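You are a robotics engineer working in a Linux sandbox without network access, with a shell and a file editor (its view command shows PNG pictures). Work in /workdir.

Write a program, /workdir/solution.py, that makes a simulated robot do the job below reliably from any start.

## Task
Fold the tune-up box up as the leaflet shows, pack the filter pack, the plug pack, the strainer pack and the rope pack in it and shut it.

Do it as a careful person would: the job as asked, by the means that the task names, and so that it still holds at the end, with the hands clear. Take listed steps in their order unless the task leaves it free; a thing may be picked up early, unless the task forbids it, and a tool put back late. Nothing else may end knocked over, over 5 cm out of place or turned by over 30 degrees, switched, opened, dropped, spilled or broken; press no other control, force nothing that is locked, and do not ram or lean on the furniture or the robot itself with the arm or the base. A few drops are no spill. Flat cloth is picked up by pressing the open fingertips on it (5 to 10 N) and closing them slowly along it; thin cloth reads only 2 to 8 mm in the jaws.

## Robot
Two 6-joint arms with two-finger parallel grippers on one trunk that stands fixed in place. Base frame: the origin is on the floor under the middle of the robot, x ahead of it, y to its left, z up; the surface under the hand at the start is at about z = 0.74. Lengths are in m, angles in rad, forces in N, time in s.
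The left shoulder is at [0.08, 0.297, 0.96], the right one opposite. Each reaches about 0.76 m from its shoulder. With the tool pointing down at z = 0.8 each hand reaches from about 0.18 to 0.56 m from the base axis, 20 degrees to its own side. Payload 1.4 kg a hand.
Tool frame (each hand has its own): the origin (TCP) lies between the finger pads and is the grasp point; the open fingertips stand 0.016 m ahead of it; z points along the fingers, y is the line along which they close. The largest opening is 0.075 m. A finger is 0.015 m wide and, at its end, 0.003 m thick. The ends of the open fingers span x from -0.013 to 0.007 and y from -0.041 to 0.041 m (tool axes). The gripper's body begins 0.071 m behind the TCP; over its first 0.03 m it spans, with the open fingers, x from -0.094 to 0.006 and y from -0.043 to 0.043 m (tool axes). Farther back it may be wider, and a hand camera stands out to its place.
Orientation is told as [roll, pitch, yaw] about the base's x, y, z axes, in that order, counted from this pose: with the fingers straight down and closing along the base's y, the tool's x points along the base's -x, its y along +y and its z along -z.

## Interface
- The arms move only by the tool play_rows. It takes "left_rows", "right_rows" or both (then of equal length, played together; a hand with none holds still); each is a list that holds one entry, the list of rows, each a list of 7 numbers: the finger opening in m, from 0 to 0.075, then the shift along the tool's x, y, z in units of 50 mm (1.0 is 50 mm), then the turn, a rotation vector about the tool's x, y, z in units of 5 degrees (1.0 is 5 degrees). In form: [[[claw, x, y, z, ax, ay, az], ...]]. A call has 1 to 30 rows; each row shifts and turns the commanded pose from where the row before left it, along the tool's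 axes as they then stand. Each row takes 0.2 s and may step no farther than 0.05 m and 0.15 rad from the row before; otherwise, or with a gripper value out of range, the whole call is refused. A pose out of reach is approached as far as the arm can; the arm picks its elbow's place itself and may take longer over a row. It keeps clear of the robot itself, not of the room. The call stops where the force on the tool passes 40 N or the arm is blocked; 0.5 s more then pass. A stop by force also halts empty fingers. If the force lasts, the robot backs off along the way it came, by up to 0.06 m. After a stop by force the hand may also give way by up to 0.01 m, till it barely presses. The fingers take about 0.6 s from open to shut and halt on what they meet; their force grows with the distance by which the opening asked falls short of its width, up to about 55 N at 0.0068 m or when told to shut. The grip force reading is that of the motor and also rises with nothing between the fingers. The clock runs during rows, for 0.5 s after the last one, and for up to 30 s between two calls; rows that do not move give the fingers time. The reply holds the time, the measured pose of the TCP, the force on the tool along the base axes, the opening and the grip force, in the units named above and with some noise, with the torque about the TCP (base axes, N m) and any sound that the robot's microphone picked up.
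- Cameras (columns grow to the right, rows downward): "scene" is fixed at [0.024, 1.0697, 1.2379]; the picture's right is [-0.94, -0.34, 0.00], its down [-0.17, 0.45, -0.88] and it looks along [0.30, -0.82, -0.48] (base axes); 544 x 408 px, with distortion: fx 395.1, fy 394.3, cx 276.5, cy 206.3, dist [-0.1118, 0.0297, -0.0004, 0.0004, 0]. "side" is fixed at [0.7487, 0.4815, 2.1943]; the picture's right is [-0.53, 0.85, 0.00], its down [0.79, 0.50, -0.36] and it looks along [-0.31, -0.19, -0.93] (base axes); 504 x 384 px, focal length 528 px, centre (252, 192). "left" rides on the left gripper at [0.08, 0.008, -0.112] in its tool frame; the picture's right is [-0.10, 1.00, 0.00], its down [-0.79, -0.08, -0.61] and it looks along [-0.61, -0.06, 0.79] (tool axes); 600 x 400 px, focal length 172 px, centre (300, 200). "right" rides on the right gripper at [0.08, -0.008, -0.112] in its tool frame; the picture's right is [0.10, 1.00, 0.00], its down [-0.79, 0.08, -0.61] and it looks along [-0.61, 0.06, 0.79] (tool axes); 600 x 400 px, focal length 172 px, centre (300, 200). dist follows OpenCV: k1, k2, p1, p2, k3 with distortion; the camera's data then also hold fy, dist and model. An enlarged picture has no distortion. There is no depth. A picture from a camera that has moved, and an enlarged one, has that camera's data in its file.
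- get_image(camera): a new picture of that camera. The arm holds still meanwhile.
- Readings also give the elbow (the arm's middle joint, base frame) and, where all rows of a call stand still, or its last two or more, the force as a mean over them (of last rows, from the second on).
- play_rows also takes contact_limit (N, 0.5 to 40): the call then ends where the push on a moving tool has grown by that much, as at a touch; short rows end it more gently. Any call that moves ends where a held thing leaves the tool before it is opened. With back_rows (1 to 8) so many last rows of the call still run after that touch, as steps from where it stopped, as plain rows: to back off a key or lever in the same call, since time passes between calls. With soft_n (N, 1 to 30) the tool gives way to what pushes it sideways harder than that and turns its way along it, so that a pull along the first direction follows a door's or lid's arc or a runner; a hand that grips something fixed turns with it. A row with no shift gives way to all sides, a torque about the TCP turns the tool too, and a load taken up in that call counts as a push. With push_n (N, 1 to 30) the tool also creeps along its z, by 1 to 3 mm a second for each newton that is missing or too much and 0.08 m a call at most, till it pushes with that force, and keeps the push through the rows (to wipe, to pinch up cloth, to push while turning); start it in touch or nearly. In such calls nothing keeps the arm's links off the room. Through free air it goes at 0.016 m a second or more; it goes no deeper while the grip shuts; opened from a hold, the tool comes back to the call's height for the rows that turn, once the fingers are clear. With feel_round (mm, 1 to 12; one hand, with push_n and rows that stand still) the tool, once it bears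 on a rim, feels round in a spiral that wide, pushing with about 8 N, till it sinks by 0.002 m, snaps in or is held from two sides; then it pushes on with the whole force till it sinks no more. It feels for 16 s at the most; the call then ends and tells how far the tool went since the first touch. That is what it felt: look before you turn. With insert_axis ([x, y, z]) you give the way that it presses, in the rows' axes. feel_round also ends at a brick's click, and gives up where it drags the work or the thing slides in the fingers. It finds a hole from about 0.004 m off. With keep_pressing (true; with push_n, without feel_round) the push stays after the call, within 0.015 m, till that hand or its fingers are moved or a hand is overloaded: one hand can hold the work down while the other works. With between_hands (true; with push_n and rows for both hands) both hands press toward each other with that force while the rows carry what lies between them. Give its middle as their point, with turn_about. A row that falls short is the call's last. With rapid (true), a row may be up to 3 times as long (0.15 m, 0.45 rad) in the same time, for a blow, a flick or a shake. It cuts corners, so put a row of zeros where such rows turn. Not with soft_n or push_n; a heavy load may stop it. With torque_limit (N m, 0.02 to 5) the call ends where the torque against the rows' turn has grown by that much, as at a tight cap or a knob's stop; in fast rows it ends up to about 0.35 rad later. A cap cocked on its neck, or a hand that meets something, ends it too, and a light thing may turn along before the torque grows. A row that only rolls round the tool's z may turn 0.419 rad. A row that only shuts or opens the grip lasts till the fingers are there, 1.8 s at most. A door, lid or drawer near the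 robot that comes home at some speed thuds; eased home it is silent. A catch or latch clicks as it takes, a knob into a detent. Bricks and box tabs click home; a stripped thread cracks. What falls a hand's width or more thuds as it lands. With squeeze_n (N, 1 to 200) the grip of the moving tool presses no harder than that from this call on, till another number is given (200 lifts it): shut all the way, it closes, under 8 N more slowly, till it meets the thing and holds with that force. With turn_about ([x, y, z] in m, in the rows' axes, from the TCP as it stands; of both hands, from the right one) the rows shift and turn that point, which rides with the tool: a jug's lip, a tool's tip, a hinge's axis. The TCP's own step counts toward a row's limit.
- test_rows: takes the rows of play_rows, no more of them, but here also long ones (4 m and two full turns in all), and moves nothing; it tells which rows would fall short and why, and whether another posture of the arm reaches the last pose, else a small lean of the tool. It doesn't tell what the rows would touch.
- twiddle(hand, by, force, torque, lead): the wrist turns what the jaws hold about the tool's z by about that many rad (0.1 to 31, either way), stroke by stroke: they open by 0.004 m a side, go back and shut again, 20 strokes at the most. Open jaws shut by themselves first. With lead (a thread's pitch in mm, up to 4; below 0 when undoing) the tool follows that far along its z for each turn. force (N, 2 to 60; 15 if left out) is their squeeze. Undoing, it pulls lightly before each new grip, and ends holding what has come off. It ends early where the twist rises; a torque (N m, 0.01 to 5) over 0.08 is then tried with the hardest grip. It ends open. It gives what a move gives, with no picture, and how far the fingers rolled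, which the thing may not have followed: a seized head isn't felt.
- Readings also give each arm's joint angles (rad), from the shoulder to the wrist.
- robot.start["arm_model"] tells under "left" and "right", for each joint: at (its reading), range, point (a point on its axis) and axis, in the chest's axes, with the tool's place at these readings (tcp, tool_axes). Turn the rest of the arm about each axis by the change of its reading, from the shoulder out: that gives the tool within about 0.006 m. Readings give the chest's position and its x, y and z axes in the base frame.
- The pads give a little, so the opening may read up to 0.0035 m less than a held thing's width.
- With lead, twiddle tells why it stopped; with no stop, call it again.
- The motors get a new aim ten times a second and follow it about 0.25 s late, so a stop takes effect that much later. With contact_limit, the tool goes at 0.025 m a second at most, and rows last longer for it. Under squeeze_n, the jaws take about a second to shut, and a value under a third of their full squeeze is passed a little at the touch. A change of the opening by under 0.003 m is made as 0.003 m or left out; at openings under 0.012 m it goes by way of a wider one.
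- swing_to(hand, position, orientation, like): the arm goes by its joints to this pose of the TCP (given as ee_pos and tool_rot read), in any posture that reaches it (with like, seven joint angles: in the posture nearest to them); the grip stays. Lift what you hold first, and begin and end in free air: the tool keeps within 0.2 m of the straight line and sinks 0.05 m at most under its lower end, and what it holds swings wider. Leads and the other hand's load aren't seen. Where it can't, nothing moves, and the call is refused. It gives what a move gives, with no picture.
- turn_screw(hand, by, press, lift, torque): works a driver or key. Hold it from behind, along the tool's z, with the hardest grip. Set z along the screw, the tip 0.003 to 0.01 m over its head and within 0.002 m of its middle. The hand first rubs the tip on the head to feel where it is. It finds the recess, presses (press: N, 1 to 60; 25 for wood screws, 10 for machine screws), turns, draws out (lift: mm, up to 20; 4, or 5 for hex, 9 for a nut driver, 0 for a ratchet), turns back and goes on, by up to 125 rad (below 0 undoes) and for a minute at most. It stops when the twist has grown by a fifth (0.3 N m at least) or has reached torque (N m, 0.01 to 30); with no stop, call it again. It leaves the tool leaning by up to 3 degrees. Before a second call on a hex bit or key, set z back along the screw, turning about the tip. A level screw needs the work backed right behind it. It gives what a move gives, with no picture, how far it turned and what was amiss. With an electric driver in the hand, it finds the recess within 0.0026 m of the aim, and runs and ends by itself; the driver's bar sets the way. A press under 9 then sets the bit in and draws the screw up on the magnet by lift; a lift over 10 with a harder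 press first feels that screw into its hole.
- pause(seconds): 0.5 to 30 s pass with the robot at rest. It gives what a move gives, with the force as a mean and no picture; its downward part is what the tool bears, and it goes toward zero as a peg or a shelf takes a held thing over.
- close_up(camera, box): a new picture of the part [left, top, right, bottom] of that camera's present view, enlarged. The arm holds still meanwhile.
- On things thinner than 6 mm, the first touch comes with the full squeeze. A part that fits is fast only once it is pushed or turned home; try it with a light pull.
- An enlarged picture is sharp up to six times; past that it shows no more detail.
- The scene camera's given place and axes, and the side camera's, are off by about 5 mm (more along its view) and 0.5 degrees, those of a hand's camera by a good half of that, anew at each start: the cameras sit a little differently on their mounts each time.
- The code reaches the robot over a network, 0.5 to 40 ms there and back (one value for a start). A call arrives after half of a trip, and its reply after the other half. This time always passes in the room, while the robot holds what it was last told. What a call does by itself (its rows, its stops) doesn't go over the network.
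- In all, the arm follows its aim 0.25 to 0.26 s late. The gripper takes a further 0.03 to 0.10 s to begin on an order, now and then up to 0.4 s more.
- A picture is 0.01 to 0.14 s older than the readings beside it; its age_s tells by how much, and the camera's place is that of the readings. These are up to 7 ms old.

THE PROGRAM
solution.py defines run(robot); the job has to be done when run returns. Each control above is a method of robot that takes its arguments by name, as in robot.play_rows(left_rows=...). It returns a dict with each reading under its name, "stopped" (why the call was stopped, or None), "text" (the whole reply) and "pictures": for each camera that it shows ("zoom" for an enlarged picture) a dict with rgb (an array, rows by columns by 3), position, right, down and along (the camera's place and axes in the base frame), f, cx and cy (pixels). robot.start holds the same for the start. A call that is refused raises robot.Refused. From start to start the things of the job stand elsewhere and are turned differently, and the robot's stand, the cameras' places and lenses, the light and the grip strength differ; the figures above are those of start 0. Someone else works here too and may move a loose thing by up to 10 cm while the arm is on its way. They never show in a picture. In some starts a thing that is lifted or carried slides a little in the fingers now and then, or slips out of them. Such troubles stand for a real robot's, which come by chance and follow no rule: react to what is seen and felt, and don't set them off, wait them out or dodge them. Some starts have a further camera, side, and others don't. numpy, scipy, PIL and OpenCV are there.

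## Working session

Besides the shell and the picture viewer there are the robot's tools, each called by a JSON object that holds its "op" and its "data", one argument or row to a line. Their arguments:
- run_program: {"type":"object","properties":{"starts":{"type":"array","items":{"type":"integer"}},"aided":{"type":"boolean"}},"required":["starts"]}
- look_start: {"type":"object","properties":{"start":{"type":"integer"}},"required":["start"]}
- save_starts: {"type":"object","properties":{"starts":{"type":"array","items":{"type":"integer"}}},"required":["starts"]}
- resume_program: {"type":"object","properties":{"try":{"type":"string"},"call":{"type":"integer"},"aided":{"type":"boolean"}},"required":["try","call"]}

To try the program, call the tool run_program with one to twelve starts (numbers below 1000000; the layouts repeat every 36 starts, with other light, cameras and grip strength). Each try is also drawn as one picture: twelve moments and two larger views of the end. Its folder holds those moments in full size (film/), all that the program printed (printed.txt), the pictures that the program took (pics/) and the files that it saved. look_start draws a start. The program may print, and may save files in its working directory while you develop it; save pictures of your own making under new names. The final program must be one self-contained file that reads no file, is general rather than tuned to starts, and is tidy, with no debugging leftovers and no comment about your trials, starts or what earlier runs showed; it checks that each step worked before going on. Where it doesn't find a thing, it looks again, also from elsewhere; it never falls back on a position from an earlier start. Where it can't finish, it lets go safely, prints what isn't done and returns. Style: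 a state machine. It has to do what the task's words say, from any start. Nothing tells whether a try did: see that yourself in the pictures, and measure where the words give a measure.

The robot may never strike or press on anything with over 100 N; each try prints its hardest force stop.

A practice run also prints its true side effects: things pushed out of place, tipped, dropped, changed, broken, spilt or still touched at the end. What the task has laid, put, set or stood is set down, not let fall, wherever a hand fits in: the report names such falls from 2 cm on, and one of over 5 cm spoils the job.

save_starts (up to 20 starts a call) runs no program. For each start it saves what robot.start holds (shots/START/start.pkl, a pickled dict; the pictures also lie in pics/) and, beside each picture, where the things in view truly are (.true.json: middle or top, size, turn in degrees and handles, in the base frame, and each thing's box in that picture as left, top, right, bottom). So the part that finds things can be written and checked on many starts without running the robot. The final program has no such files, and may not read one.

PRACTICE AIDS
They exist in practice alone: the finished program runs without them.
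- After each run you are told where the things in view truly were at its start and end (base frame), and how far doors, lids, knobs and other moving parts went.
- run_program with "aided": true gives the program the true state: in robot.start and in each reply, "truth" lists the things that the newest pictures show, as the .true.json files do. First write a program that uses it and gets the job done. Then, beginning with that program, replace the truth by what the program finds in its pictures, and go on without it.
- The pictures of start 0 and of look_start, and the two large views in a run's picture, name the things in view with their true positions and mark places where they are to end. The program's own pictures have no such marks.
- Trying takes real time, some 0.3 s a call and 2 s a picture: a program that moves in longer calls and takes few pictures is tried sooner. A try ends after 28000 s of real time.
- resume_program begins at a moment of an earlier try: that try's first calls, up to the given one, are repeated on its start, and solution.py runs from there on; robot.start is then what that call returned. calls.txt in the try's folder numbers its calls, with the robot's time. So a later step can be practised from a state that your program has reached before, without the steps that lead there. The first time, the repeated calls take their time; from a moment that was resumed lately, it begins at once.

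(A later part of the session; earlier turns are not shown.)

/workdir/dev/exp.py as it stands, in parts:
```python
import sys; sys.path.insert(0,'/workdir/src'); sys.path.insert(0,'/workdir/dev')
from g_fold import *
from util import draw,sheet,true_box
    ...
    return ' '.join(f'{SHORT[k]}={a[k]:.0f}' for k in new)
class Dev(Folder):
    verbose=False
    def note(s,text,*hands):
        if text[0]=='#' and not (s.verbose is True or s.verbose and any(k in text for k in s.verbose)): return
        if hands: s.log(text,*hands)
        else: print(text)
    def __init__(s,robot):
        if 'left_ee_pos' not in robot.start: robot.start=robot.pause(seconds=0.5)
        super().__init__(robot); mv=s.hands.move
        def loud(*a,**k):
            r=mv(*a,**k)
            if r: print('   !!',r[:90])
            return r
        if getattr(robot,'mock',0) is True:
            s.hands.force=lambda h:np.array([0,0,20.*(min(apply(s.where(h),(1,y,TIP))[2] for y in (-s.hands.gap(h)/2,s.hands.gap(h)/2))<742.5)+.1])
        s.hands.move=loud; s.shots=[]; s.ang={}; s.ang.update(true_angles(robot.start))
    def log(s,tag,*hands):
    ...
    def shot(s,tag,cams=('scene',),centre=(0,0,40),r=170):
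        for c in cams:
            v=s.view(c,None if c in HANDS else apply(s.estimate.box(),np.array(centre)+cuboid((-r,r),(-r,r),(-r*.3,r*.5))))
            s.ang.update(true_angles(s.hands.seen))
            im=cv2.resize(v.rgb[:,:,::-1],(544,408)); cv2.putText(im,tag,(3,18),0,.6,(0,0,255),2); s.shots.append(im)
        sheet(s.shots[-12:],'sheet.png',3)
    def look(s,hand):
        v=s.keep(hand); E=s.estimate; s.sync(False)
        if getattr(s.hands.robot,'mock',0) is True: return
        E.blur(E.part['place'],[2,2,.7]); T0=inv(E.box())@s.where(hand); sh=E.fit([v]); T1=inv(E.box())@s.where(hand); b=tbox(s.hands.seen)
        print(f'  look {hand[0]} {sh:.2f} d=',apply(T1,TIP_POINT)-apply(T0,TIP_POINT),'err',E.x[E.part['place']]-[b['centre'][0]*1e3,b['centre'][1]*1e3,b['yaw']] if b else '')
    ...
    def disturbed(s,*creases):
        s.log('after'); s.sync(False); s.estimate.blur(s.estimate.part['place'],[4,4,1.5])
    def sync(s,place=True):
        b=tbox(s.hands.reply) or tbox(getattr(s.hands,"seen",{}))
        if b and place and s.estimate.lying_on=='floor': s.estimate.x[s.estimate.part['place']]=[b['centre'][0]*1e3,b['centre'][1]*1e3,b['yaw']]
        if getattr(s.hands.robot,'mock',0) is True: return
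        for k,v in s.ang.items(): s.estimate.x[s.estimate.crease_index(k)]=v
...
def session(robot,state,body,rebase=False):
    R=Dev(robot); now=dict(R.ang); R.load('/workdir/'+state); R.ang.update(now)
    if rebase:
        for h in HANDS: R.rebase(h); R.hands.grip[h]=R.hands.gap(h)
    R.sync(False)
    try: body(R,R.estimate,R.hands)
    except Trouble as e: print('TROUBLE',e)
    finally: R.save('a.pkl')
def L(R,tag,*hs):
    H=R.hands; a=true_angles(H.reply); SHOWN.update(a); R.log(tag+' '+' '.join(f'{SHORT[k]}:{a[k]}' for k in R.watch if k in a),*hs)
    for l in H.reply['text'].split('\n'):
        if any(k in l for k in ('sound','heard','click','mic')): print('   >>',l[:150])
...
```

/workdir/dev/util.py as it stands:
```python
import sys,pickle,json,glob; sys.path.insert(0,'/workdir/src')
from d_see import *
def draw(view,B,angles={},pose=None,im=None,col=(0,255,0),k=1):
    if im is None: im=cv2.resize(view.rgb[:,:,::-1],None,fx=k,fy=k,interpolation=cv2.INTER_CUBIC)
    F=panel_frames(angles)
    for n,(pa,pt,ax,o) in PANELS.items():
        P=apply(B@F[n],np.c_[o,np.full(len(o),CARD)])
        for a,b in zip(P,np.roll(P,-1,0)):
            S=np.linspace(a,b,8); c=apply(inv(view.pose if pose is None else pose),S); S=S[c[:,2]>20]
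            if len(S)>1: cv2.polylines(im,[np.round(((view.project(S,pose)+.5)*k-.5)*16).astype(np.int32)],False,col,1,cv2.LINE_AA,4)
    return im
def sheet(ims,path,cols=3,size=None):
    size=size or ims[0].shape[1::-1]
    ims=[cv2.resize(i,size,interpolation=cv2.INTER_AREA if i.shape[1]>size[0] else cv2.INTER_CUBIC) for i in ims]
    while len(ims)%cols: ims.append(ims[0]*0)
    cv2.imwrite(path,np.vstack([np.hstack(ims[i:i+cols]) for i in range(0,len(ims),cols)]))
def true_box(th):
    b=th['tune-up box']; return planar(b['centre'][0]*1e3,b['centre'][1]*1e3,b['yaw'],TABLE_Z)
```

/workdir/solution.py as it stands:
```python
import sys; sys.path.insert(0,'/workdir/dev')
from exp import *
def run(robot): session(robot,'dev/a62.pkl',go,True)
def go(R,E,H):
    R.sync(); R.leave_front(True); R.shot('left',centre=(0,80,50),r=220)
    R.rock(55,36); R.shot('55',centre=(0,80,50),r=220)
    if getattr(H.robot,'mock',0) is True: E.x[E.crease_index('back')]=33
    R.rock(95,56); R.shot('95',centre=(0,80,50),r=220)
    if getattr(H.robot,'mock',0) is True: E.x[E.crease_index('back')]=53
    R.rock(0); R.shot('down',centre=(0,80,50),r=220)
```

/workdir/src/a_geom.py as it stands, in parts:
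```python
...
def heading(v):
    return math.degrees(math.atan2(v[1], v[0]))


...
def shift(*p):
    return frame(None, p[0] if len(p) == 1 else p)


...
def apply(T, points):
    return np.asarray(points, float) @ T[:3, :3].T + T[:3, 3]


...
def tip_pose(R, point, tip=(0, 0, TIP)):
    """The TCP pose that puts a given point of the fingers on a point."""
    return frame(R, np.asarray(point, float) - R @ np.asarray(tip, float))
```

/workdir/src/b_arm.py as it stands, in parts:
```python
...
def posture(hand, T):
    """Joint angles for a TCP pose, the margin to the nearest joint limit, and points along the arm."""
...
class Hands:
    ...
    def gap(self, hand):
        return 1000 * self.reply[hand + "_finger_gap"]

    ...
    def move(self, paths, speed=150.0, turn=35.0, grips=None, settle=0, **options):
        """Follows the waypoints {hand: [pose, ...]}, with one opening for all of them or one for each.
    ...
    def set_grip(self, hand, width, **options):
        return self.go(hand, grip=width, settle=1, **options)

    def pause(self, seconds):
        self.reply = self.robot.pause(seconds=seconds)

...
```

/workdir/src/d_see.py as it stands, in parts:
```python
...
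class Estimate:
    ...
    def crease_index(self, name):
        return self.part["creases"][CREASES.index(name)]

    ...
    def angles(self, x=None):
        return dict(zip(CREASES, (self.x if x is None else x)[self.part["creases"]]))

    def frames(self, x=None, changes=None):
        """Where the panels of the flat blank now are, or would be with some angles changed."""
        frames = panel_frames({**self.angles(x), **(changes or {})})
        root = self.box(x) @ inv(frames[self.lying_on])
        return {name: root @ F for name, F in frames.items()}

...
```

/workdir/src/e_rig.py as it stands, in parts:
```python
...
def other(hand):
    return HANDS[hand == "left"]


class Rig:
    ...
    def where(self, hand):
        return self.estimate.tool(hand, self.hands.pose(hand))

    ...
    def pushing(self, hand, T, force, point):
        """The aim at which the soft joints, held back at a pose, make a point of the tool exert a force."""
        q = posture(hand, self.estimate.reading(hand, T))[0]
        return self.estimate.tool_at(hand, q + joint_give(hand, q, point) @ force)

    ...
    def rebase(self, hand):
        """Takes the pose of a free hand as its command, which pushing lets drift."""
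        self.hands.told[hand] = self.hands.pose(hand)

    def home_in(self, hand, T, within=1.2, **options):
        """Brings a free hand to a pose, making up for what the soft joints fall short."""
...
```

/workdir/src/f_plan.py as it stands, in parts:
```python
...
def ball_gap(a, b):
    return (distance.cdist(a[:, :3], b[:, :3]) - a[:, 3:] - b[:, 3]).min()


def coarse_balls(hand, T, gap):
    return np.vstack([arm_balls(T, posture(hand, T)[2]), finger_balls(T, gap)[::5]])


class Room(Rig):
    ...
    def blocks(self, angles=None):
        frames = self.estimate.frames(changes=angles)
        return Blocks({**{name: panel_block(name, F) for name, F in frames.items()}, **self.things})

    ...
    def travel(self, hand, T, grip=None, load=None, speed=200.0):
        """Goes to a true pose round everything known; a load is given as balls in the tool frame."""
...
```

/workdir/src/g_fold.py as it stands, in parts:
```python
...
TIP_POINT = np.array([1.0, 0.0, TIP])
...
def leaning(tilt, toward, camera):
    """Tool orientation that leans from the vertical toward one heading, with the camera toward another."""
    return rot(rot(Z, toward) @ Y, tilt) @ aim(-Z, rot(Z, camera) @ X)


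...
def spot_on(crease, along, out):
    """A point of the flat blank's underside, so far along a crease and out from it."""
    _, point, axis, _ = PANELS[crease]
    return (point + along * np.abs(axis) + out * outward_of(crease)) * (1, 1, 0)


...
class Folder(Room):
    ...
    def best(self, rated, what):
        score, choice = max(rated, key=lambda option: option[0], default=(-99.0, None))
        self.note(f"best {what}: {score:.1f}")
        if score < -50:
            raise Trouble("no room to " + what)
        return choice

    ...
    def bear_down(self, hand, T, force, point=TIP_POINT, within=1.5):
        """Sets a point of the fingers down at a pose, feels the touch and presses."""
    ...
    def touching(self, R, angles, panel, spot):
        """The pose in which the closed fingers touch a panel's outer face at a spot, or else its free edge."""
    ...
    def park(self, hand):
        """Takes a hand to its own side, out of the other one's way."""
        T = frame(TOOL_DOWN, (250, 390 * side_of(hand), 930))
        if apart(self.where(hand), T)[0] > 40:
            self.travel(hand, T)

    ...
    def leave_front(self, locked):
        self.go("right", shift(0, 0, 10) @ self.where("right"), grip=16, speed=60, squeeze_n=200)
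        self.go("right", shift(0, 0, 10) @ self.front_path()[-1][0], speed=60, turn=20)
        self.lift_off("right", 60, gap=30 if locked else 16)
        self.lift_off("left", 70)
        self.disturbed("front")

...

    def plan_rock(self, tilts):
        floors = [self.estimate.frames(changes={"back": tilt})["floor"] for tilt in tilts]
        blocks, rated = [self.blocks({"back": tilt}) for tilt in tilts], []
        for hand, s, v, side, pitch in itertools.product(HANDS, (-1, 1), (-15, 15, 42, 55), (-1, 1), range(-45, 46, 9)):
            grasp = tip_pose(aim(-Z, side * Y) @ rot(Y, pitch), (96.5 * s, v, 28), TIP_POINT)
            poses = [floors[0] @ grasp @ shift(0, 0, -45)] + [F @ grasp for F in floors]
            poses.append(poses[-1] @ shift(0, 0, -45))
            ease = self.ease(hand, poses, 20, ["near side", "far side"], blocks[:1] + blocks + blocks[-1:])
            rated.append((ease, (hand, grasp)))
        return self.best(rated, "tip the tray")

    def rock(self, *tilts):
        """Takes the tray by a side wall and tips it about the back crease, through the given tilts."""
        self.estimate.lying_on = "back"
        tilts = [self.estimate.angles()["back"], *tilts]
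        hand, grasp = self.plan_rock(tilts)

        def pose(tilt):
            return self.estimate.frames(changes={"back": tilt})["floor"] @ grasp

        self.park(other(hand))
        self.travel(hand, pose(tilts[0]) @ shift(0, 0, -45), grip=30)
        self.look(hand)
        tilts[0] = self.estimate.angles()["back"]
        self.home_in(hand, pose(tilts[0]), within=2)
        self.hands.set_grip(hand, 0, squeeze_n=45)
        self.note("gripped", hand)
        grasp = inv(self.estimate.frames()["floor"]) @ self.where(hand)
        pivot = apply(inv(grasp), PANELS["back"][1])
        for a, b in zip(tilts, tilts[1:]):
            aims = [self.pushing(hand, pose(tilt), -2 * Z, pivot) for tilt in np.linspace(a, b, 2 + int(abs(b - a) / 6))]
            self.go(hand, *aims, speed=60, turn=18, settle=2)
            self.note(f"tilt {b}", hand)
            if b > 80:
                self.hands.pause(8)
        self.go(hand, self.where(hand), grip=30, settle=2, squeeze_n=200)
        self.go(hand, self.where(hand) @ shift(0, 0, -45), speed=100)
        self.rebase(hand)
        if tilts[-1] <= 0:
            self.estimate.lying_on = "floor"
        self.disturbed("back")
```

```bash
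cd /workdir; python3 - <<'E'
p='src/g_fold.py'; s=open(p).read()
s=s.replace('''        for hand, s, v, side, pitch in itertools.product(HANDS, (-1, 1), (-15, 15, 42, 55), (-1, 1), range(-45, 46, 9)):
            grasp = tip_pose(aim(-Z, side * Y) @ rot(Y, pitch), (96.5 * s, v, 28), TIP_POINT)
            poses = [floors[0] @ grasp @ shift(0, 0, -45)] + [F @ grasp for F in floors]
            poses.append(poses[-1] @ shift(0, 0, -45))
            ease = self.ease(hand, poses, 20, ["near side", "far side"], blocks[:1] + blocks + blocks[-1:])
            rated.append((ease, (hand, grasp)))
''','''        for u, v, z, side, pitch in itertools.product((-96.5, 96.5), (-30, -5, 20, 45), (27, 35), (-1, 1), range(0, 41, 5)):
            grasp = tip_pose(aim(-Z, side * Y) @ rot(Y, side * pitch), (u, v, z), TIP_POINT)
            poses = [floors[0] @ grasp @ shift(0, 0, -45)] + [F @ grasp for F in floors]
            poses.append(poses[-1] @ shift(0, 0, -45))
            ease = self.ease("left", poses, 20, ["near side", "far side"], blocks[:1] + blocks + blocks[-1:], 10)
            rated.append((ease - 0.3 * z, grasp))
''')
s=s.replace("        hand, grasp = self.plan_rock(tilts)\n","        hand, grasp = \"left\", self.plan_rock(tilts)\n")
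open(p,'w').write(s)
E
time python3 dev/mock.py
```

```text
7s after 
best tip the tray: 1.9
11s gripped  | l -97,-30,27 F=0,0,0 g=3.0/0N
12s tilt 55  | l -101,43,109 F=0,0,0 g=3.0/0N
13s tilt 36  | l -101,9,89 F=0,0,0 g=3.0/0N
15s after 
best tip the tray: -7.9
19s gripped  | l 97,3,86 F=0,0,0 g=3.0/0N
20s tilt 95  | l 95,123,110 F=0,0,0 g=3.0/0N
21s tilt 56  | l 97,44,110 F=0,0,0 g=3.0/0N
23s after 
best tip the tray: 1.9
27s gripped  | l -97,37,110 F=0,0,0 g=3.0/0N
28s tilt 0  | l -99,-33,26 F=0,0,0 g=3.0/0N
30s after 
calls 30
real	0m4.844s
user	0m4.737s
sys	0m0.096s
```

{"op": "resume_program", "data": {
  "try": "062_start21",
  "call": 1116,
  "aided": true
}}

```text
start 21: the program ran to its end; ended at 2044 s after 18 calls; force stops 0; side effects: none; picture: runs/063_start21/film.png
truly, at the start (base frame, m): tune-up box middle [0.462, 0.039, 0.741], turned -1.0 degrees; filter pack middle [0.372, -0.276, 0.753], turned 173.0 degrees; tune-up box inside top [0.462, 0.041, 0.743], turned -1.0 degrees; plug pack middle [0.489, -0.223, 0.752], turned 16.0 degrees; strainer pack middle [0.621, -0.353, 0.754], turned 8.0 degrees; rope pack middle [0.631, -0.236, 0.752], turned -141.0 degrees; tune-up box left side middle [0.339, 0.042, 0.741], turned to 0.0 degrees (shut 90.0, open 0.0); tune-up box left front ear middle [0.337, -0.071, 0.741], turned to -0.0 degrees (shut 90.0, open 0.0); tune-up box left back ear middle [0.341, 0.154, 0.741], turned to 0.0 degrees (shut 90.0, open 0.0); tune-up box front wall middle [0.46, -0.074, 0.741], turned to -0.0 degrees (shut 90.0, open 0.0); tune-up box back wall middle [0.464, 0.153, 0.741], turned to -0.0 degrees (shut 90.0, open 0.0); tune-up box wall top middle [0.459, -0.104, 0.741],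 turned to -0.0 degrees (shut 90.0, open 0.0); tune-up box left lid wing middle [0.354, 0.266, 0.741], turned to 0.0 degrees (shut 90.0, open 0.0); tune-up box inner wall middle [0.459, -0.133, 0.741], turned to -0.0 degrees (shut 90.0, open 0.0); tune-up box lid middle [0.466, 0.261, 0.741], turned to 0.0 degrees (shut 90.0, open 0.0); tune-up box right side middle [0.585, 0.037, 0.741], turned to 0.0 degrees (shut 90.0, open 0.0)
truly, at the end (base frame, m): tune-up box middle [0.396, 0.073, 0.741], turned 0.0 degrees; filter pack middle [0.372, -0.276, 0.753], turned 173.0 degrees; tune-up box inside top [0.396, 0.074, 0.743], turned 0.0 degrees; plug pack middle [0.489, -0.223, 0.752], turned 16.0 degrees; strainer pack middle [0.621, -0.353, 0.754], turned 8.0 degrees; rope pack middle [0.631, -0.236, 0.752], turned -141.0 degrees; tune-up box left back ear middle [0.329, 0.157, 0.768], turned to 86.8 degrees (shut 90.0, open 0.0); tune-up box left side middle [0.3, 0.072, 0.768], turned to 90.6 degrees (shut 90.0, open 0.0); tune-up box back wall middle [0.396, 0.185, 0.749], turned to 16.5 degrees (shut 90.0, open 0.0); tune-up box left lid wing middle [0.304, 0.286, 0.799], turned to 92.6 degrees (shut 90.0, open 0.0); tune-up box left front ear middle [0.33, -0.011, 0.768], turned to 89.6 degrees (shut 90.0, open 0.0); tune-up box wall top middle [0.397, -0.011, 0.795], turned to 80.3 degrees (shut 90.0, open 0.0); tune-up box right back ear middle [0.464, 0.16, 0.769], turned to 82.2 degrees (shut 90.0, open 0.0); tune-up box inner wall middle [0.397, -0.007, 0.77], turned to 98.8 degrees (shut 90.0, open 0.0); tune-up box front wall middle [0.397, -0.014, 0.768], turned to 89.6 degrees (shut 90.0, open 0.0); tune-up box lid middle [0.395, 0.289, 0.779],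 turned to -0.9 degrees (shut 90.0, open 0.0)
truly, parts that move: tune-up box left side turns from 90 (shut) to 0 (open) degrees: 0 at the start, 0 to 90.6 on the way, 90.6 at the end; tune-up box left front ear turns from 90 (shut) to 0 (open) degrees: -0 at the start, -0 to 96.3 on the way, 89.6 at the end; tune-up box left back ear turns from 90 (shut) to 0 (open) degrees: 0 at the start, 0 to 87.8 on the way, 86.8 at the end; tune-up box front wall turns from 90 (shut) to 0 (open) degrees: -0 at the start, -0.9 to 91.6 on the way, 89.6 at the end; tune-up box back wall turns from 90 (shut) to 0 (open) degrees: -0 at the start, -0.1 to 53.6 on the way, 16.5 at the end; tune-up box wall top turns from 90 (shut) to 0 (open) degrees: -0 at the start, -0 to 81.2 on the way, 80.3 at the end; tune-up box left lid wing turns from 90 (shut) to 0 (open) degrees: 0 at the start, 0 to 92.6 on the way, 92.6 at the end; tune-up box inner wall turns from 90 (shut) to 0 (open) degrees: -0 at the start, -0 to 122.1 on the way, 98.8 at the end
2021s after F=90 R=80 I=99 nS=89 nFE=90 nBE=86 fS=89 fFE=90 fBE=81 box=399,70,0
best tip the tray: 1.9
  look l 1.00 d= [ 4.2  0.5 -1.5] err [-0.8 -2.7 -0.3]
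2034s gripped  box=400,70,0 | l -96,-5,28 F=-1,2,0 g=2.1/52N
2039s tilt 55 B=54 nW=93 fBE=86 box=399,106,0 z812 tilt54 | l -96,57,91 F=-0,0,2 g=2.1/52N
2042s tilt 36 B=35 nS=91 fBE=84 box=396,87,0 z792 tilt35 | l -98,29,77 F=-2,1,-0 g=2.1/52N
2044s after B=16 box=396,73,0
best tip the tray: -107.1
TROUBLE no room to tip the tray
```

```bash
cd /workdir; python3 - <<'E'
p='src/g_fold.py'; s=open(p).read()
s=s.replace('''            if b > 80:
                self.hands.pause(8)
        self.go(hand, self.where(hand), grip=30, settle=2, squeeze_n=200)
        self.go(hand, self.where(hand) @ shift(0, 0, -45), speed=100)
''','''            if b > a:
                self.hands.pause(8)
            self.note(f"torque {self.hands.reply[hand + '_wrist_torque']}", hand)
        self.go(hand, self.where(hand), grip=30, settle=2, squeeze_n=200)
        self.note("opened", hand)
        self.go(hand, self.where(hand) @ shift(0, 0, -45), speed=100)
''')
open(p,'w').write(s)
E
cat > solution.py <<'E'
import sys; sys.path.insert(0,'/workdir/dev')
from exp import *
def run(robot): session(robot,'dev/a62.pkl',go,True)
def go(R,E,H):
    R.sync(); R.leave_front(True)
    R.rock(62,45,36,30); R.shot('55',centre=(0,80,50),r=220)
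E

```

```text
(no output)
```

{"op": "resume_program", "data": {
  "try": "062_start21",
  "call": 1116,
  "aided": true
}}

```text
start 21: the program ran to its end; ended at 2057 s after 21 calls; force stops 0; side effects: none; picture: runs/064_start21/film.png
truly, at the start (base frame, m): tune-up box middle [0.462, 0.039, 0.741], turned -1.0 degrees; filter pack middle [0.372, -0.276, 0.753], turned 173.0 degrees; tune-up box inside top [0.462, 0.041, 0.743], turned -1.0 degrees; plug pack middle [0.489, -0.223, 0.752], turned 16.0 degrees; strainer pack middle [0.621, -0.353, 0.754], turned 8.0 degrees; rope pack middle [0.631, -0.236, 0.752], turned -141.0 degrees; tune-up box left side middle [0.339, 0.042, 0.741], turned to 0.0 degrees (shut 90.0, open 0.0); tune-up box left front ear middle [0.337, -0.071, 0.741], turned to -0.0 degrees (shut 90.0, open 0.0); tune-up box left back ear middle [0.341, 0.154, 0.741], turned to 0.0 degrees (shut 90.0, open 0.0); tune-up box front wall middle [0.46, -0.074, 0.741], turned to -0.0 degrees (shut 90.0, open 0.0); tune-up box back wall middle [0.464, 0.153, 0.741], turned to -0.0 degrees (shut 90.0, open 0.0); tune-up box wall top middle [0.459, -0.104, 0.741], turned to -0.0 degrees (shut 90.0, open 0.0); tune-up box left lid wing middle [0.354, 0.266, 0.741], turned to 0.0 degrees (shut 90.0, open 0.0); tune-up box inner wall middle [0.459, -0.133, 0.741], turned to -0.0 degrees (shut 90.0, open 0.0); tune-up box lid middle [0.466, 0.261, 0.741], turned to 0.0 degrees (shut 90.0, open 0.0); tune-up box right side middle [0.585, 0.037, 0.741], turned to 0.0 degrees (shut 90.0, open 0.0)
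truly, at the end (base frame, m): tune-up box middle [0.397, 0.068, 0.741], turned -1.0 degrees; filter pack middle [0.372, -0.276, 0.753], turned 173.0 degrees; tune-up box inside top [0.397, 0.07, 0.743], turned -1.0 degrees; plug pack middle [0.489, -0.223, 0.752], turned 16.0 degrees; strainer pack middle [0.621, -0.353, 0.754], turned 8.0 degrees; rope pack middle [0.631, -0.236, 0.752], turned -141.0 degrees; tune-up box left side middle [0.3, 0.069, 0.768], turned to 89.4 degrees (shut 90.0, open 0.0); tune-up box left back ear middle [0.331, 0.154, 0.768], turned to 86.6 degrees (shut 90.0, open 0.0); tune-up box back wall middle [0.398, 0.179, 0.753], turned to 25.7 degrees (shut 90.0, open 0.0); tune-up box left front ear middle [0.328, -0.014, 0.768], turned to 89.6 degrees (shut 90.0, open 0.0); tune-up box left lid wing middle [0.309, 0.272, 0.82], turned to 92.6 degrees (shut 90.0, open 0.0); tune-up box wall top middle [0.396, -0.015, 0.795], turned to 80.3 degrees (shut 90.0, open 0.0); tune-up box inner wall middle [0.396, -0.012, 0.77], turned to 98.8 degrees (shut 90.0, open 0.0); tune-up box front wall middle [0.396, -0.019, 0.768], turned to 89.6 degrees (shut 90.0, open 0.0); tune-up box right back ear middle [0.466, 0.154, 0.769], turned to 81.9 degrees (shut 90.0, open 0.0); tune-up box lid middle [0.4, 0.276, 0.8], turned to -0.3 degrees (shut 90.0, open 0.0)
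truly, parts that move: tune-up box left side turns from 90 (shut) to 0 (open) degrees: 0 at the start, 0 to 89.4 on the way, 89.4 at the end; tune-up box left front ear turns from 90 (shut) to 0 (open) degrees: -0 at the start, -0 to 89.6 on the way, 89.6 at the end; tune-up box left back ear turns from 90 (shut) to 0 (open) degrees: 0 at the start, 0 to 87.4 on the way, 86.6 at the end; tune-up box front wall turns from 90 (shut) to 0 (open) degrees: -0 at the start, -0 to 90 on the way, 89.6 at the end; tune-up box back wall turns from 90 (shut) to 0 (open) degrees: -0 at the start, -0 to 60.9 on the way, 25.7 at the end; tune-up box wall top turns from 90 (shut) to 0 (open) degrees: -0 at the start, -0 to 80.6 on the way, 80.3 at the end; tune-up box left lid wing turns from 90 (shut) to 0 (open) degrees: 0 at the start, 0 to 92.6 on the way, 92.6 at the end; tune-up box inner wall turns from 90 (shut) to 0 (open) degrees: -0 at the start, -0 to 98.8 on the way, 98.8 at the end
2021s after F=90 R=80 I=99 nS=89 nBE=86 nW=93 fS=89 fBE=81 box=399,70,0
best tip the tray: 1.9
  look l 0.97 d= [ 4.4  0.3 -1.4] err [-0.9 -2.6 -0.3]
2035s gripped nFE=90 box=400,70,0 | l -96,-5,26 F=0,1,2 g=2.1/52N
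2040s tilt 62 B=61 fBE=87 box=399,113,-1 z817 tilt61 | l -97,67,92 F=-1,1,7 g=2.1/52N
2049s torque [0.34, 0.0, 0.01]  box=399,113,-1 z817 tilt61 | l -97,66,92 F=-1,0,5 g=2.1/52N
2051s tilt 45 B=44 fBE=85 box=398,93,-1 z802 tilt44 | l -98,39,83 F=1,1,4 g=2.1/52N
2051s torque [0.35, -0.04, -0.06]  box=398,93,-1 z802 tilt44 | l -98,39,83 F=1,1,4 g=2.1/52N
2053s tilt 36 B=35 box=397,84,-1 z791 tilt35 | l -98,27,74 F=-1,1,2 g=2.1/52N
2053s torque [0.08, -0.02, -0.01]  box=397,84,-1 z791 tilt35 | l -98,27,74 F=-1,1,2 g=2.1/52N
2054s tilt 30 B=29 fBE=82 box=397,80,-1 z783 tilt29 | l -98,19,67 F=1,0,2 g=2.1/52N
2054s torque [0.12, 0.05, -0.04]  box=397,80,-1 z783 tilt29 | l -98,19,67 F=1,0,2 g=2.1/52N
2056s opened B=26 box=397,68,-1 | l -99,19,66 F=-0,0,0 g=30.1/0N
2057s after  box=397,68,-1
```

```bash
cd /workdir; python3 - <<'E'
p='src/g_fold.py'; s=open(p).read()
i=s.index("    def plan_rock(self, tilts):")
s=s[:i]+'''    def plan_rock(self, plans):
        """Picks a grasp on a side wall and the first of the lists of tilts that the arm can follow."""
        rated = []
        for rank, tilts in enumerate(plans):
            floors = [self.estimate.frames(changes={"back": tilt})["floor"] for tilt in tilts]
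            blocks = [self.blocks({"back": tilt}) for tilt in (tilts[0], *tilts, tilts[-1])]
            for u, v, z, side, pitch in itertools.product((-96.5, 96.5), (-25, 0, 25), (27, 35), (-1, 1), range(0, 41, 4)):
                grasp = tip_pose(aim(-Z, side * Y) @ rot(Y, side * pitch), (u, v, z), TIP_POINT)
                poses = [F @ grasp for F in floors]
                poses = [poses[0] @ shift(0, 0, -45), *poses, poses[-1] @ shift(0, 0, -45)]
                ease = self.ease("left", poses, 20, ["near side", "far side"], blocks, 8)
                rated.append((ease - 0.2 * z - 8 * rank, (grasp, tilts[1:])))
        return self.best(rated, "tip the tray")

    def rock(self, *plans):
        """Takes the tray by a side wall and tips it about the back crease."""
        hand, self.estimate.lying_on = "left", "back"
        grasp, tilts = self.plan_rock([(self.estimate.angles()["back"], *tilts) for tilts in plans])
        self.park(other(hand))
        self.travel(hand, self.estimate.frames()["floor"] @ grasp @ shift(0, 0, -45), grip=30)
        self.look(hand)
        self.home_in(hand, self.estimate.frames()["floor"] @ grasp, within=2)
        self.hands.set_grip(hand, 0, squeeze_n=45)
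        self.note(f"gripped {tilts}", hand)
        grasp = inv(self.estimate.frames()["floor"]) @ self.where(hand)
        pivot = apply(inv(grasp), PANELS["back"][1])
        for a, b in zip((self.estimate.angles()["back"], *tilts), tilts):
            floors = [self.estimate.frames(changes={"back": t})["floor"] for t in np.linspace(a, b, 2 + int(abs(b - a) / 6))]
            self.go(hand, *[self.pushing(hand, F @ grasp, -2 * Z, pivot) for F in floors], speed=60, turn=18, settle=2)
            self.note(f"tilt {b}", hand)
            if b > a:
                self.hands.pause(10)
        self.go(hand, self.where(hand), grip=30, settle=2, squeeze_n=200)
        self.note("opened", hand)
        self.go(hand, self.where(hand) @ shift(0, 0, -45), speed=100)
        self.rebase(hand)
        if tilts[-1] <= 0:
            self.estimate.lying_on = "floor"
        self.disturbed("back")

    def tip_up(self):
        self.rock(*[(peak, 0.55 * peak) for peak in (93, 88, 83)])

    def tip_down(self):
        self.rock((0,))
'''
open(p,'w').write(s)
E
cat > solution.py <<'E'
import sys; sys.path.insert(0,'/workdir/dev')
from exp import *
def run(robot): session(robot,'dev/a62.pkl',go,True)
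def go(R,E,H):
    R.sync(); R.leave_front(True)
    R.tip_up(); R.shot('up',centre=(0,80,50),r=220); H.pause(20); R.log('wait')
    if getattr(H.robot,'mock',0) is True: E.x[E.crease_index('back')]=46
    R.tip_down(); R.shot('down',centre=(0,80,50),r=220)
E
time python3 dev/mock.py
```

```text
7s after 
best tip the tray: -13.5
11s gripped (88, 48.400000000000006)  | l -97,0,35 F=0,0,0 g=3.0/0N
13s tilt 88  | l -101,119,86 F=0,0,0 g=3.0/0N
14s tilt 48.400000000000006  | l -101,56,87 F=0,0,0 g=3.0/0N
15s opened  | l -101,56,87 F=0,0,0 g=30.0/0N
16s after 
16s wait 
best tip the tray: 2.6
19s gripped (0,)  | l -97,27,99 F=0,0,0 g=3.0/0N
20s tilt 0  | l -99,-28,26 F=0,0,0 g=3.0/0N
21s opened  | l -99,-28,26 F=0,0,0 g=30.0/0N
22s after 
calls 22
real	0m2.661s
user	0m2.653s
sys	0m0.133s
```

{"op": "resume_program", "data": {
  "try": "062_start21",
  "call": 1116,
  "aided": true
}}

```text
start 21: the program ran to its end; ended at 2092 s after 30 calls; force stops 0; side effects: none; picture: runs/065_start21/film.png
truly, at the start (base frame, m): tune-up box middle [0.462, 0.039, 0.741], turned -1.0 degrees; filter pack middle [0.372, -0.276, 0.753], turned 173.0 degrees; tune-up box inside top [0.462, 0.041, 0.743], turned -1.0 degrees; plug pack middle [0.489, -0.223, 0.752], turned 16.0 degrees; strainer pack middle [0.621, -0.353, 0.754], turned 8.0 degrees; rope pack middle [0.631, -0.236, 0.752], turned -141.0 degrees; tune-up box left side middle [0.339, 0.042, 0.741], turned to 0.0 degrees (shut 90.0, open 0.0); tune-up box left front ear middle [0.337, -0.071, 0.741], turned to -0.0 degrees (shut 90.0, open 0.0); tune-up box left back ear middle [0.341, 0.154, 0.741], turned to 0.0 degrees (shut 90.0, open 0.0); tune-up box front wall middle [0.46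, -0.074, 0.741], turned to -0.0 degrees (shut 90.0, open 0.0); tune-up box back wall middle [0.464, 0.153, 0.741], turned to -0.0 degrees (shut 90.0, open 0.0); tune-up box wall top middle [0.459, -0.104, 0.741], turned to -0.0 degrees (shut 90.0, open 0.0); tune-up box left lid wing middle [0.354, 0.266, 0.741], turned to 0.0 degrees (shut 90.0, open 0.0); tune-up box inner wall middle [0.459, -0.133, 0.741], turned to -0.0 degrees (shut 90.0, open 0.0); tune-up box lid middle [0.466, 0.261, 0.741], turned to 0.0 degrees (shut 90.0, open 0.0); tune-up box right side middle [0.585, 0.037, 0.741], turned to 0.0 degrees (shut 90.0, open 0.0)
truly, at the end (base frame, m): tune-up box middle [0.397, 0.069, 0.741], turned 0.0 degrees; filter pack middle [0.372, -0.276, 0.753], turned 173.0 degrees; tune-up box inside top [0.397, 0.07, 0.743], turned 0.0 degrees; plug pack middle [0.489, -0.223, 0.752], turned 16.0 degrees; strainer pack middle [0.621, -0.353, 0.754], turned 8.0 degrees; rope pack middle [0.631, -0.236, 0.752], turned -141.0 degrees; tune-up box left side middle [0.301, 0.069, 0.768], turned to 90.5 degrees (shut 90.0, open 0.0); tune-up box left front ear middle [0.33, -0.015, 0.768], turned to 89.6 degrees (shut 90.0, open 0.0); tune-up box wall top middle [0.397, -0.015, 0.795], turned to 80.3 degrees (shut 90.0, open 0.0); tune-up box inner wall middle [0.397, -0.011, 0.77], turned to 98.8 degrees (shut 90.0, open 0.0); tune-up box front wall middle [0.397, -0.018, 0.768], turned to 89.6 degrees (shut 90.0, open 0.0); tune-up box left back ear middle [0.331, 0.154, 0.768], turned to 86.7 degrees (shut 90.0, open 0.0); tune-up box back wall middle [0.398, 0.177, 0.757], turned to 36.1 degrees (shut 90.0, open 0.0); tune-up box right side middle [0.494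, 0.068, 0.768], turned to 88.6 degrees (shut 90.0, open 0.0); tune-up box right back ear middle [0.466, 0.155, 0.769], turned to 84.1 degrees (shut 90.0, open 0.0); tune-up box left lid wing middle [0.307, 0.256, 0.839], turned to 92.6 degrees (shut 90.0, open 0.0)
truly, parts that move: tune-up box left side turns from 90 (shut) to 0 (open) degrees: 0 at the start, 0 to 90.5 on the way, 90.5 at the end; tune-up box left front ear turns from 90 (shut) to 0 (open) degrees: -0 at the start, -0 to 89.6 on the way, 89.6 at the end; tune-up box left back ear turns from 90 (shut) to 0 (open) degrees: 0 at the start, 0 to 89.5 on the way, 86.7 at the end; tune-up box front wall turns from 90 (shut) to 0 (open) degrees: -0 at the start, -0 to 90 on the way, 89.6 at the end; tune-up box back wall turns from 90 (shut) to 0 (open) degrees: -0 at the start, -0 to 87.8 on the way, 36.1 at the end; tune-up box wall top turns from 90 (shut) to 0 (open) degrees: -0 at the start, -0 to 80.6 on the way, 80.3 at the end; tune-up box left lid wing turns from 90 (shut) to 0 (open) degrees: 0 at the start, 0 to 92.6 on the way, 92.6 at the end; tune-up box inner wall turns from 90 (shut) to 0 (open) degrees: -0 at the start, -0 to 98.8 on the way, 98.8 at the end
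2021s after F=90 R=80 I=99 nS=89 nBE=86 nW=93 fS=89 fBE=81 box=399,70,0
best tip the tray: -14.1
  look l 0.95 d= [ 5.3  0.5 -1.7] err [-1.6 -3.4 -0.6]
2036s gripped (88, 48.400000000000006) nFE=90 box=400,70,0 | l -96,-0,35 F=-1,2,0 g=2.1/52N
2043s tilt 88 B=88 nBE=90 fBE=89 box=398,149,0 z828 tilt88 | l -97,117,90 F=-1,-1,4 g=2.1/52N
2058s tilt 48.400000000000006 B=48 nBE=87 fBE=86 box=397,97,0 z806 tilt48 | l -97,53,89 F=-1,1,0 g=2.1/52N
2059s opened B=37 fBE=84 box=397,85,0 z793 tilt36 | l -97,52,90 F=0,-1,0 g=30.1/0N
2060s after  box=397,85,0 z793 tilt36
2080s wait  box=397,85,0 z793 tilt36
best tip the tray: 2.6
  look l 0.72 d= [-0.6 -1.9 -0.8] err [  1.5 -15.4   0.2]
2086s gripped (0,)  box=398,86,0 z793 tilt36 | l -97,12,89 F=-1,0,0 g=2.1/52N
2090s tilt 0 nS=90 box=397,69,0 | l -99,-27,28 F=-2,1,4 g=2.1/52N
2091s opened  box=397,69,0 | l -100,-27,27 F=-0,-1,-1 g=30.1/0N
2092s after  box=397,69,0
```

```bash
cd /workdir; cp runs/065_start21/a.pkl dev/a65.pkl; tail -2 runs/065_start21/calls.txt | cut -c1-150; python3 - <<'E'
p='src/g_fold.py'; s=open(p).read()
s=s.replace("(peak, 0.55 * peak) for peak in","(peak, 0.46 * peak) for peak in")
open(p,'w').write(s)
E
cat > src/h_shut.py <<'E'
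from g_fold import *


# ---------------------------------------------------------------- shutting the lid

LID_SPOT = 135.0
RIDGE_TOP = np.array([0.0, -84.0, 56.0])
TUCK = ((68, 92), (70, 106), (74, 106), (78, 104))      # lid and flap angles while the flap goes in


class Closer(Folder):
    def lid_stages(self):
        """The angles of back wall and lid, from where they are until the flap hangs just over the front wall."""
        angles = self.estimate.angles()
        rising = [{"back": a, "lid": angles["lid"]} for a in np.linspace(angles["back"] - 9, 90, 7)]
        return rising + [{"back": 90, "lid": a} for a in np.linspace(angles["lid"], TUCK[0][0], 7)[1:]]

    def lid_pose(self, R, angles, u):
        return self.touching(R, angles, "lid", spot_on("lid", u, LID_SPOT))

    def flap_pose(self, R, lid, flap, u):
        return self.touching(R, {"back": 90, "lid": lid, "flap": flap}, "flap", spot_on("flap", u, 20))

    def plan_shutting(self):
        """Orientations and places along the box for the hand on the lid and the hand at the flap."""
        stages = self.lid_stages()[::3] + [{"back": 90, "lid": 90}]
        blocks = [self.blocks({"back": max(s["back"], stages[0]["back"] + 9), "lid": s["lid"]}) for s in stages]
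        yaw, box, ways, helps = heading(self.estimate.box()[:, 0]), self.estimate.box(), [], []
        for u, tilt, toward, camera in itertools.product((-30, 0), (30, 40), (-120, -90, -60), range(0, 360, 30)):
            R = leaning(tilt, yaw + toward + 180, camera)
            poses = [self.lid_pose(R, s, u) for s in stages] if posture("left", self.lid_pose(R, stages[-1], u))[1] > 5 else []
            if poses:
                ease = self.ease("left", poses, 0, ["lid", "flap"], blocks)
                ways.append((ease, 0.05 * abs(u) + 0.03 * abs(toward + 90), [coarse_balls("left", T, 0) for T in poses[-2:]], (R, u)))
        for u, tilt, toward, camera in itertools.product((0, 30), (40, 50), (-120, -90, -60), range(0, 360, 30)):
            R = leaning(tilt, yaw + toward, camera)
            poses = [box @ shift(RIDGE_TOP + u * X) @ inv(box) @ tip_pose(R, box[:3, 3], TIP_POINT)]
            if posture("right", poses[0])[1] > 5:
                poses += [self.flap_pose(R, *TUCK[k], u) for k in (0, -1)]
                around = [self.blocks({"back": 90, "lid": TUCK[k][0], "flap": TUCK[k][1]}) for k in (0, 0, -1)]
                ease = self.ease("right", poses, 0, ["front", "ridge", "inner", "flap", "lid", "near front ear", "far front ear"], around)
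                helps.append((ease, 0.05 * abs(u) + 0.03 * abs(toward + 90), coarse_balls("right", poses[-1], 0), (R, u, poses[0])))
        rated = []
        for a, b in itertools.product(*([o for o in options if o[0] >= 0] for options in (ways, helps))):
            room = min(a[0], b[0], ball_gap(a[2][0], b[2]) - 9)
            rated.append((room - a[1] - b[1] if room >= 0 else -99.0, (a[3], b[3])))
        return self.best(rated, "shut the lid")

    def shut(self):
        (R, u), (R_flap, u_flap, hold) = self.plan_shutting()
        self.note(f"left {R[:, 2]} cam {R[:, 0]} u {u}; right {R_flap[:, 2]} cam {R_flap[:, 0]} u {u_flap}")
        self.park("left")
        self.travel("right", shift(0, 0, 35) @ hold, grip=0)
        self.look("right")
        self.bear_down("right", hold, 10, within=2)
        self.note("holding", "right")
        poses = [self.lid_pose(R, s, u) for s in self.lid_stages()]
        self.travel("left", poses[0] @ shift(0, 0, -30), grip=0)
        self.look("left")
        poses = [self.lid_pose(R, s, u) for s in self.lid_stages()]
        for T in poses:
            self.go("left", T, speed=70, settle=1)
            self.L("sweep", "left")
        self.home_in("left", poses[-1], within=2)
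        self.L("down", "left")
        self.shot("down", centre=(0, -40, 60), r=130)
        self.go("right", shift(0, -3, 8) @ self.where("right"), speed=60, settle=1)
        self.rebase("right")
        self.home_in("right", self.flap_pose(R_flap, TUCK[0][0], 80, u_flap), within=2)
        self.L("ready", "right")
        for lid, flap in TUCK:
            self.move({"left": [self.lid_pose(R, {"back": 90, "lid": lid}, u)],
                       "right": [self.flap_pose(R_flap, lid, flap, u_flap)]}, speed=25, settle=1)
            self.L(f"tuck {lid} {flap}", "left", "right")
        self.shot("tucked", centre=(0, -40, 60), r=130)
        self.go("right", self.where("right") @ shift(0, 0, -50), speed=80)
        self.L("away", "left")
        for lid in (82, 86, 90, 93, 96):
            self.go("left", self.lid_pose(R, {"back": 90, "lid": lid}, u), speed=25, settle=1)
            self.L(f"press {lid}", "left")
        self.shot("shut", centre=(0, -40, 60), r=130)
E
sed -i 's/^from g_fold import \*/from h_shut import */; s/^class Dev(Folder)/class Dev(Closer)/' dev/exp.py
cat > solution.py <<'E'
import sys; sys.path.insert(0,'/workdir/dev')
from exp import *
def run(robot): session(robot,'dev/a65.pkl',go,True)
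def go(R,E,H):
    R.watch=('back','lid','flap','near wing','far wing')
    R.sync(); R.shut()
E
time python3 dev/mock.py
```

```text
1145 2091.9 s play_rows
1146 2091.9 s close_up
best shut the lid: 15.0
left [ 0.  -0.5 -0.9] cam [-0.5  0.7 -0.4] u 0; right [-0.   0.6 -0.8] cam [-0.5  0.7  0.6] u 0
TROUBLE the fingers found nothing to press on
calls 6
real	0m3.033s
user	0m2.680s
sys	0m0.188s
```

```bash
cd /workdir; python3 - <<'E'
p='dev/exp.py'; s=open(p).read()
s=s.replace("s.hands.force=lambda h:np.array([0,0,20.*(min(apply(s.where(h),(1,y,TIP))[2] for y in (-s.hands.gap(h)/2,s.hands.gap(h)/2))<742.5)+.1])",
"s.hands.force=lambda h:np.array([0,0,20.*(s.room(h,s.where(h),s.hands.gap(h),s.blocks())<-.5)+.1])")
open(p,'w').write(s)
E
time python3 dev/mock.py
```

```text
best shut the lid: 15.0
left [ 0.  -0.5 -0.9] cam [-0.5  0.7 -0.4] u 0; right [-0.   0.6 -0.8] cam [-0.5  0.7  0.6] u 0
5s holding  | r -4,-93,39 F=0,0,0 g=3.0/0N
7s sweep   | l 0,288,81 F=0,0,0 g=3.0/0N
8s sweep   | l 0,268,110 F=0,0,20 g=3.0/0N
9s sweep   | l 0,243,136 F=0,0,20 g=3.0/0N
10s sweep   | l 0,210,158 F=0,0,0 g=3.0/0N
11s sweep   | l -0,174,174 F=0,0,0 g=3.0/0N
12s sweep   | l -0,137,185 F=0,0,0 g=3.0/0N
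13s sweep   | l -0,99,190 F=0,0,0 g=3.0/0N
14s sweep   | l -0,67,188 F=0,0,0 g=3.0/0N
15s sweep   | l -0,40,181 F=0,0,0 g=3.0/0N
16s sweep   | l -0,15,169 F=0,0,0 g=3.0/0N
17s sweep   | l -0,-7,152 F=0,0,0 g=3.0/0N
18s sweep   | l -0,-25,130 F=0,0,0 g=3.0/0N
19s sweep   | l -0,-38,107 F=0,0,0 g=3.0/0N
20s down   | l -0,-38,107 F=0,0,0 g=3.0/0N
22s ready   | r -0,-78,100 F=0,0,0 g=3.0/0N
23s tuck 68 92   | l -0,-38,107 F=0,0,0 g=3.0/0N | r -0,-76,98 F=0,0,0 g=3.0/0N
24s tuck 70 106   | l -0,-39,103 F=0,0,0 g=3.0/0N | r -0,-74,91 F=0,0,0 g=3.0/0N
25s tuck 74 106   | l -0,-42,95 F=0,0,0 g=3.0/0N | r -0,-76,79 F=0,0,0 g=3.0/0N
26s tuck 78 104   | l -0,-45,86 F=0,0,0 g=3.0/0N | r -0,-79,68 F=0,0,0 g=3.0/0N
27s away   | l -0,-45,86 F=0,0,0 g=3.0/0N
28s press 82   | l -0,-47,77 F=0,0,0 g=3.0/0N
29s press 86   | l -0,-48,68 F=0,0,0 g=3.0/0N
30s press 90   | l -0,-48,59 F=0,0,0 g=3.0/0N
31s press 93   | l -0,-48,53 F=0,0,0 g=3.0/0N
32s press 96   | l -0,-48,46 F=0,0,0 g=3.0/0N
calls 32
real	0m3.514s
user	0m3.175s
sys	0m0.059s
```

```bash
cd /workdir; sed -i "s/^def ints(v): .*/def ints(v): return ','.join(str(int(round(x))) for x in v)/" dev/exp.py; python3 dev/mock.py | grep sweep
```

```text
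7s sweep   | l 0,288,81 F=0,0,0 g=3.0/0N
8s sweep   | l 0,268,110 F=0,0,20 g=3.0/0N
9s sweep   | l 0,243,136 F=0,0,20 g=3.0/0N
10s sweep   | l 0,210,158 F=0,0,0 g=3.0/0N
11s sweep   | l 0,174,174 F=0,0,0 g=3.0/0N
12s sweep   | l 0,137,185 F=0,0,0 g=3.0/0N
13s sweep   | l 0,99,190 F=0,0,0 g=3.0/0N
14s sweep   | l 0,67,188 F=0,0,0 g=3.0/0N
15s sweep   | l 0,40,181 F=0,0,0 g=3.0/0N
16s sweep   | l 0,15,169 F=0,0,0 g=3.0/0N
17s sweep   | l 0,-7,152 F=0,0,0 g=3.0/0N
18s sweep   | l 0,-25,130 F=0,0,0 g=3.0/0N
19s sweep   | l 0,-38,107 F=0,0,0 g=3.0/0N
```

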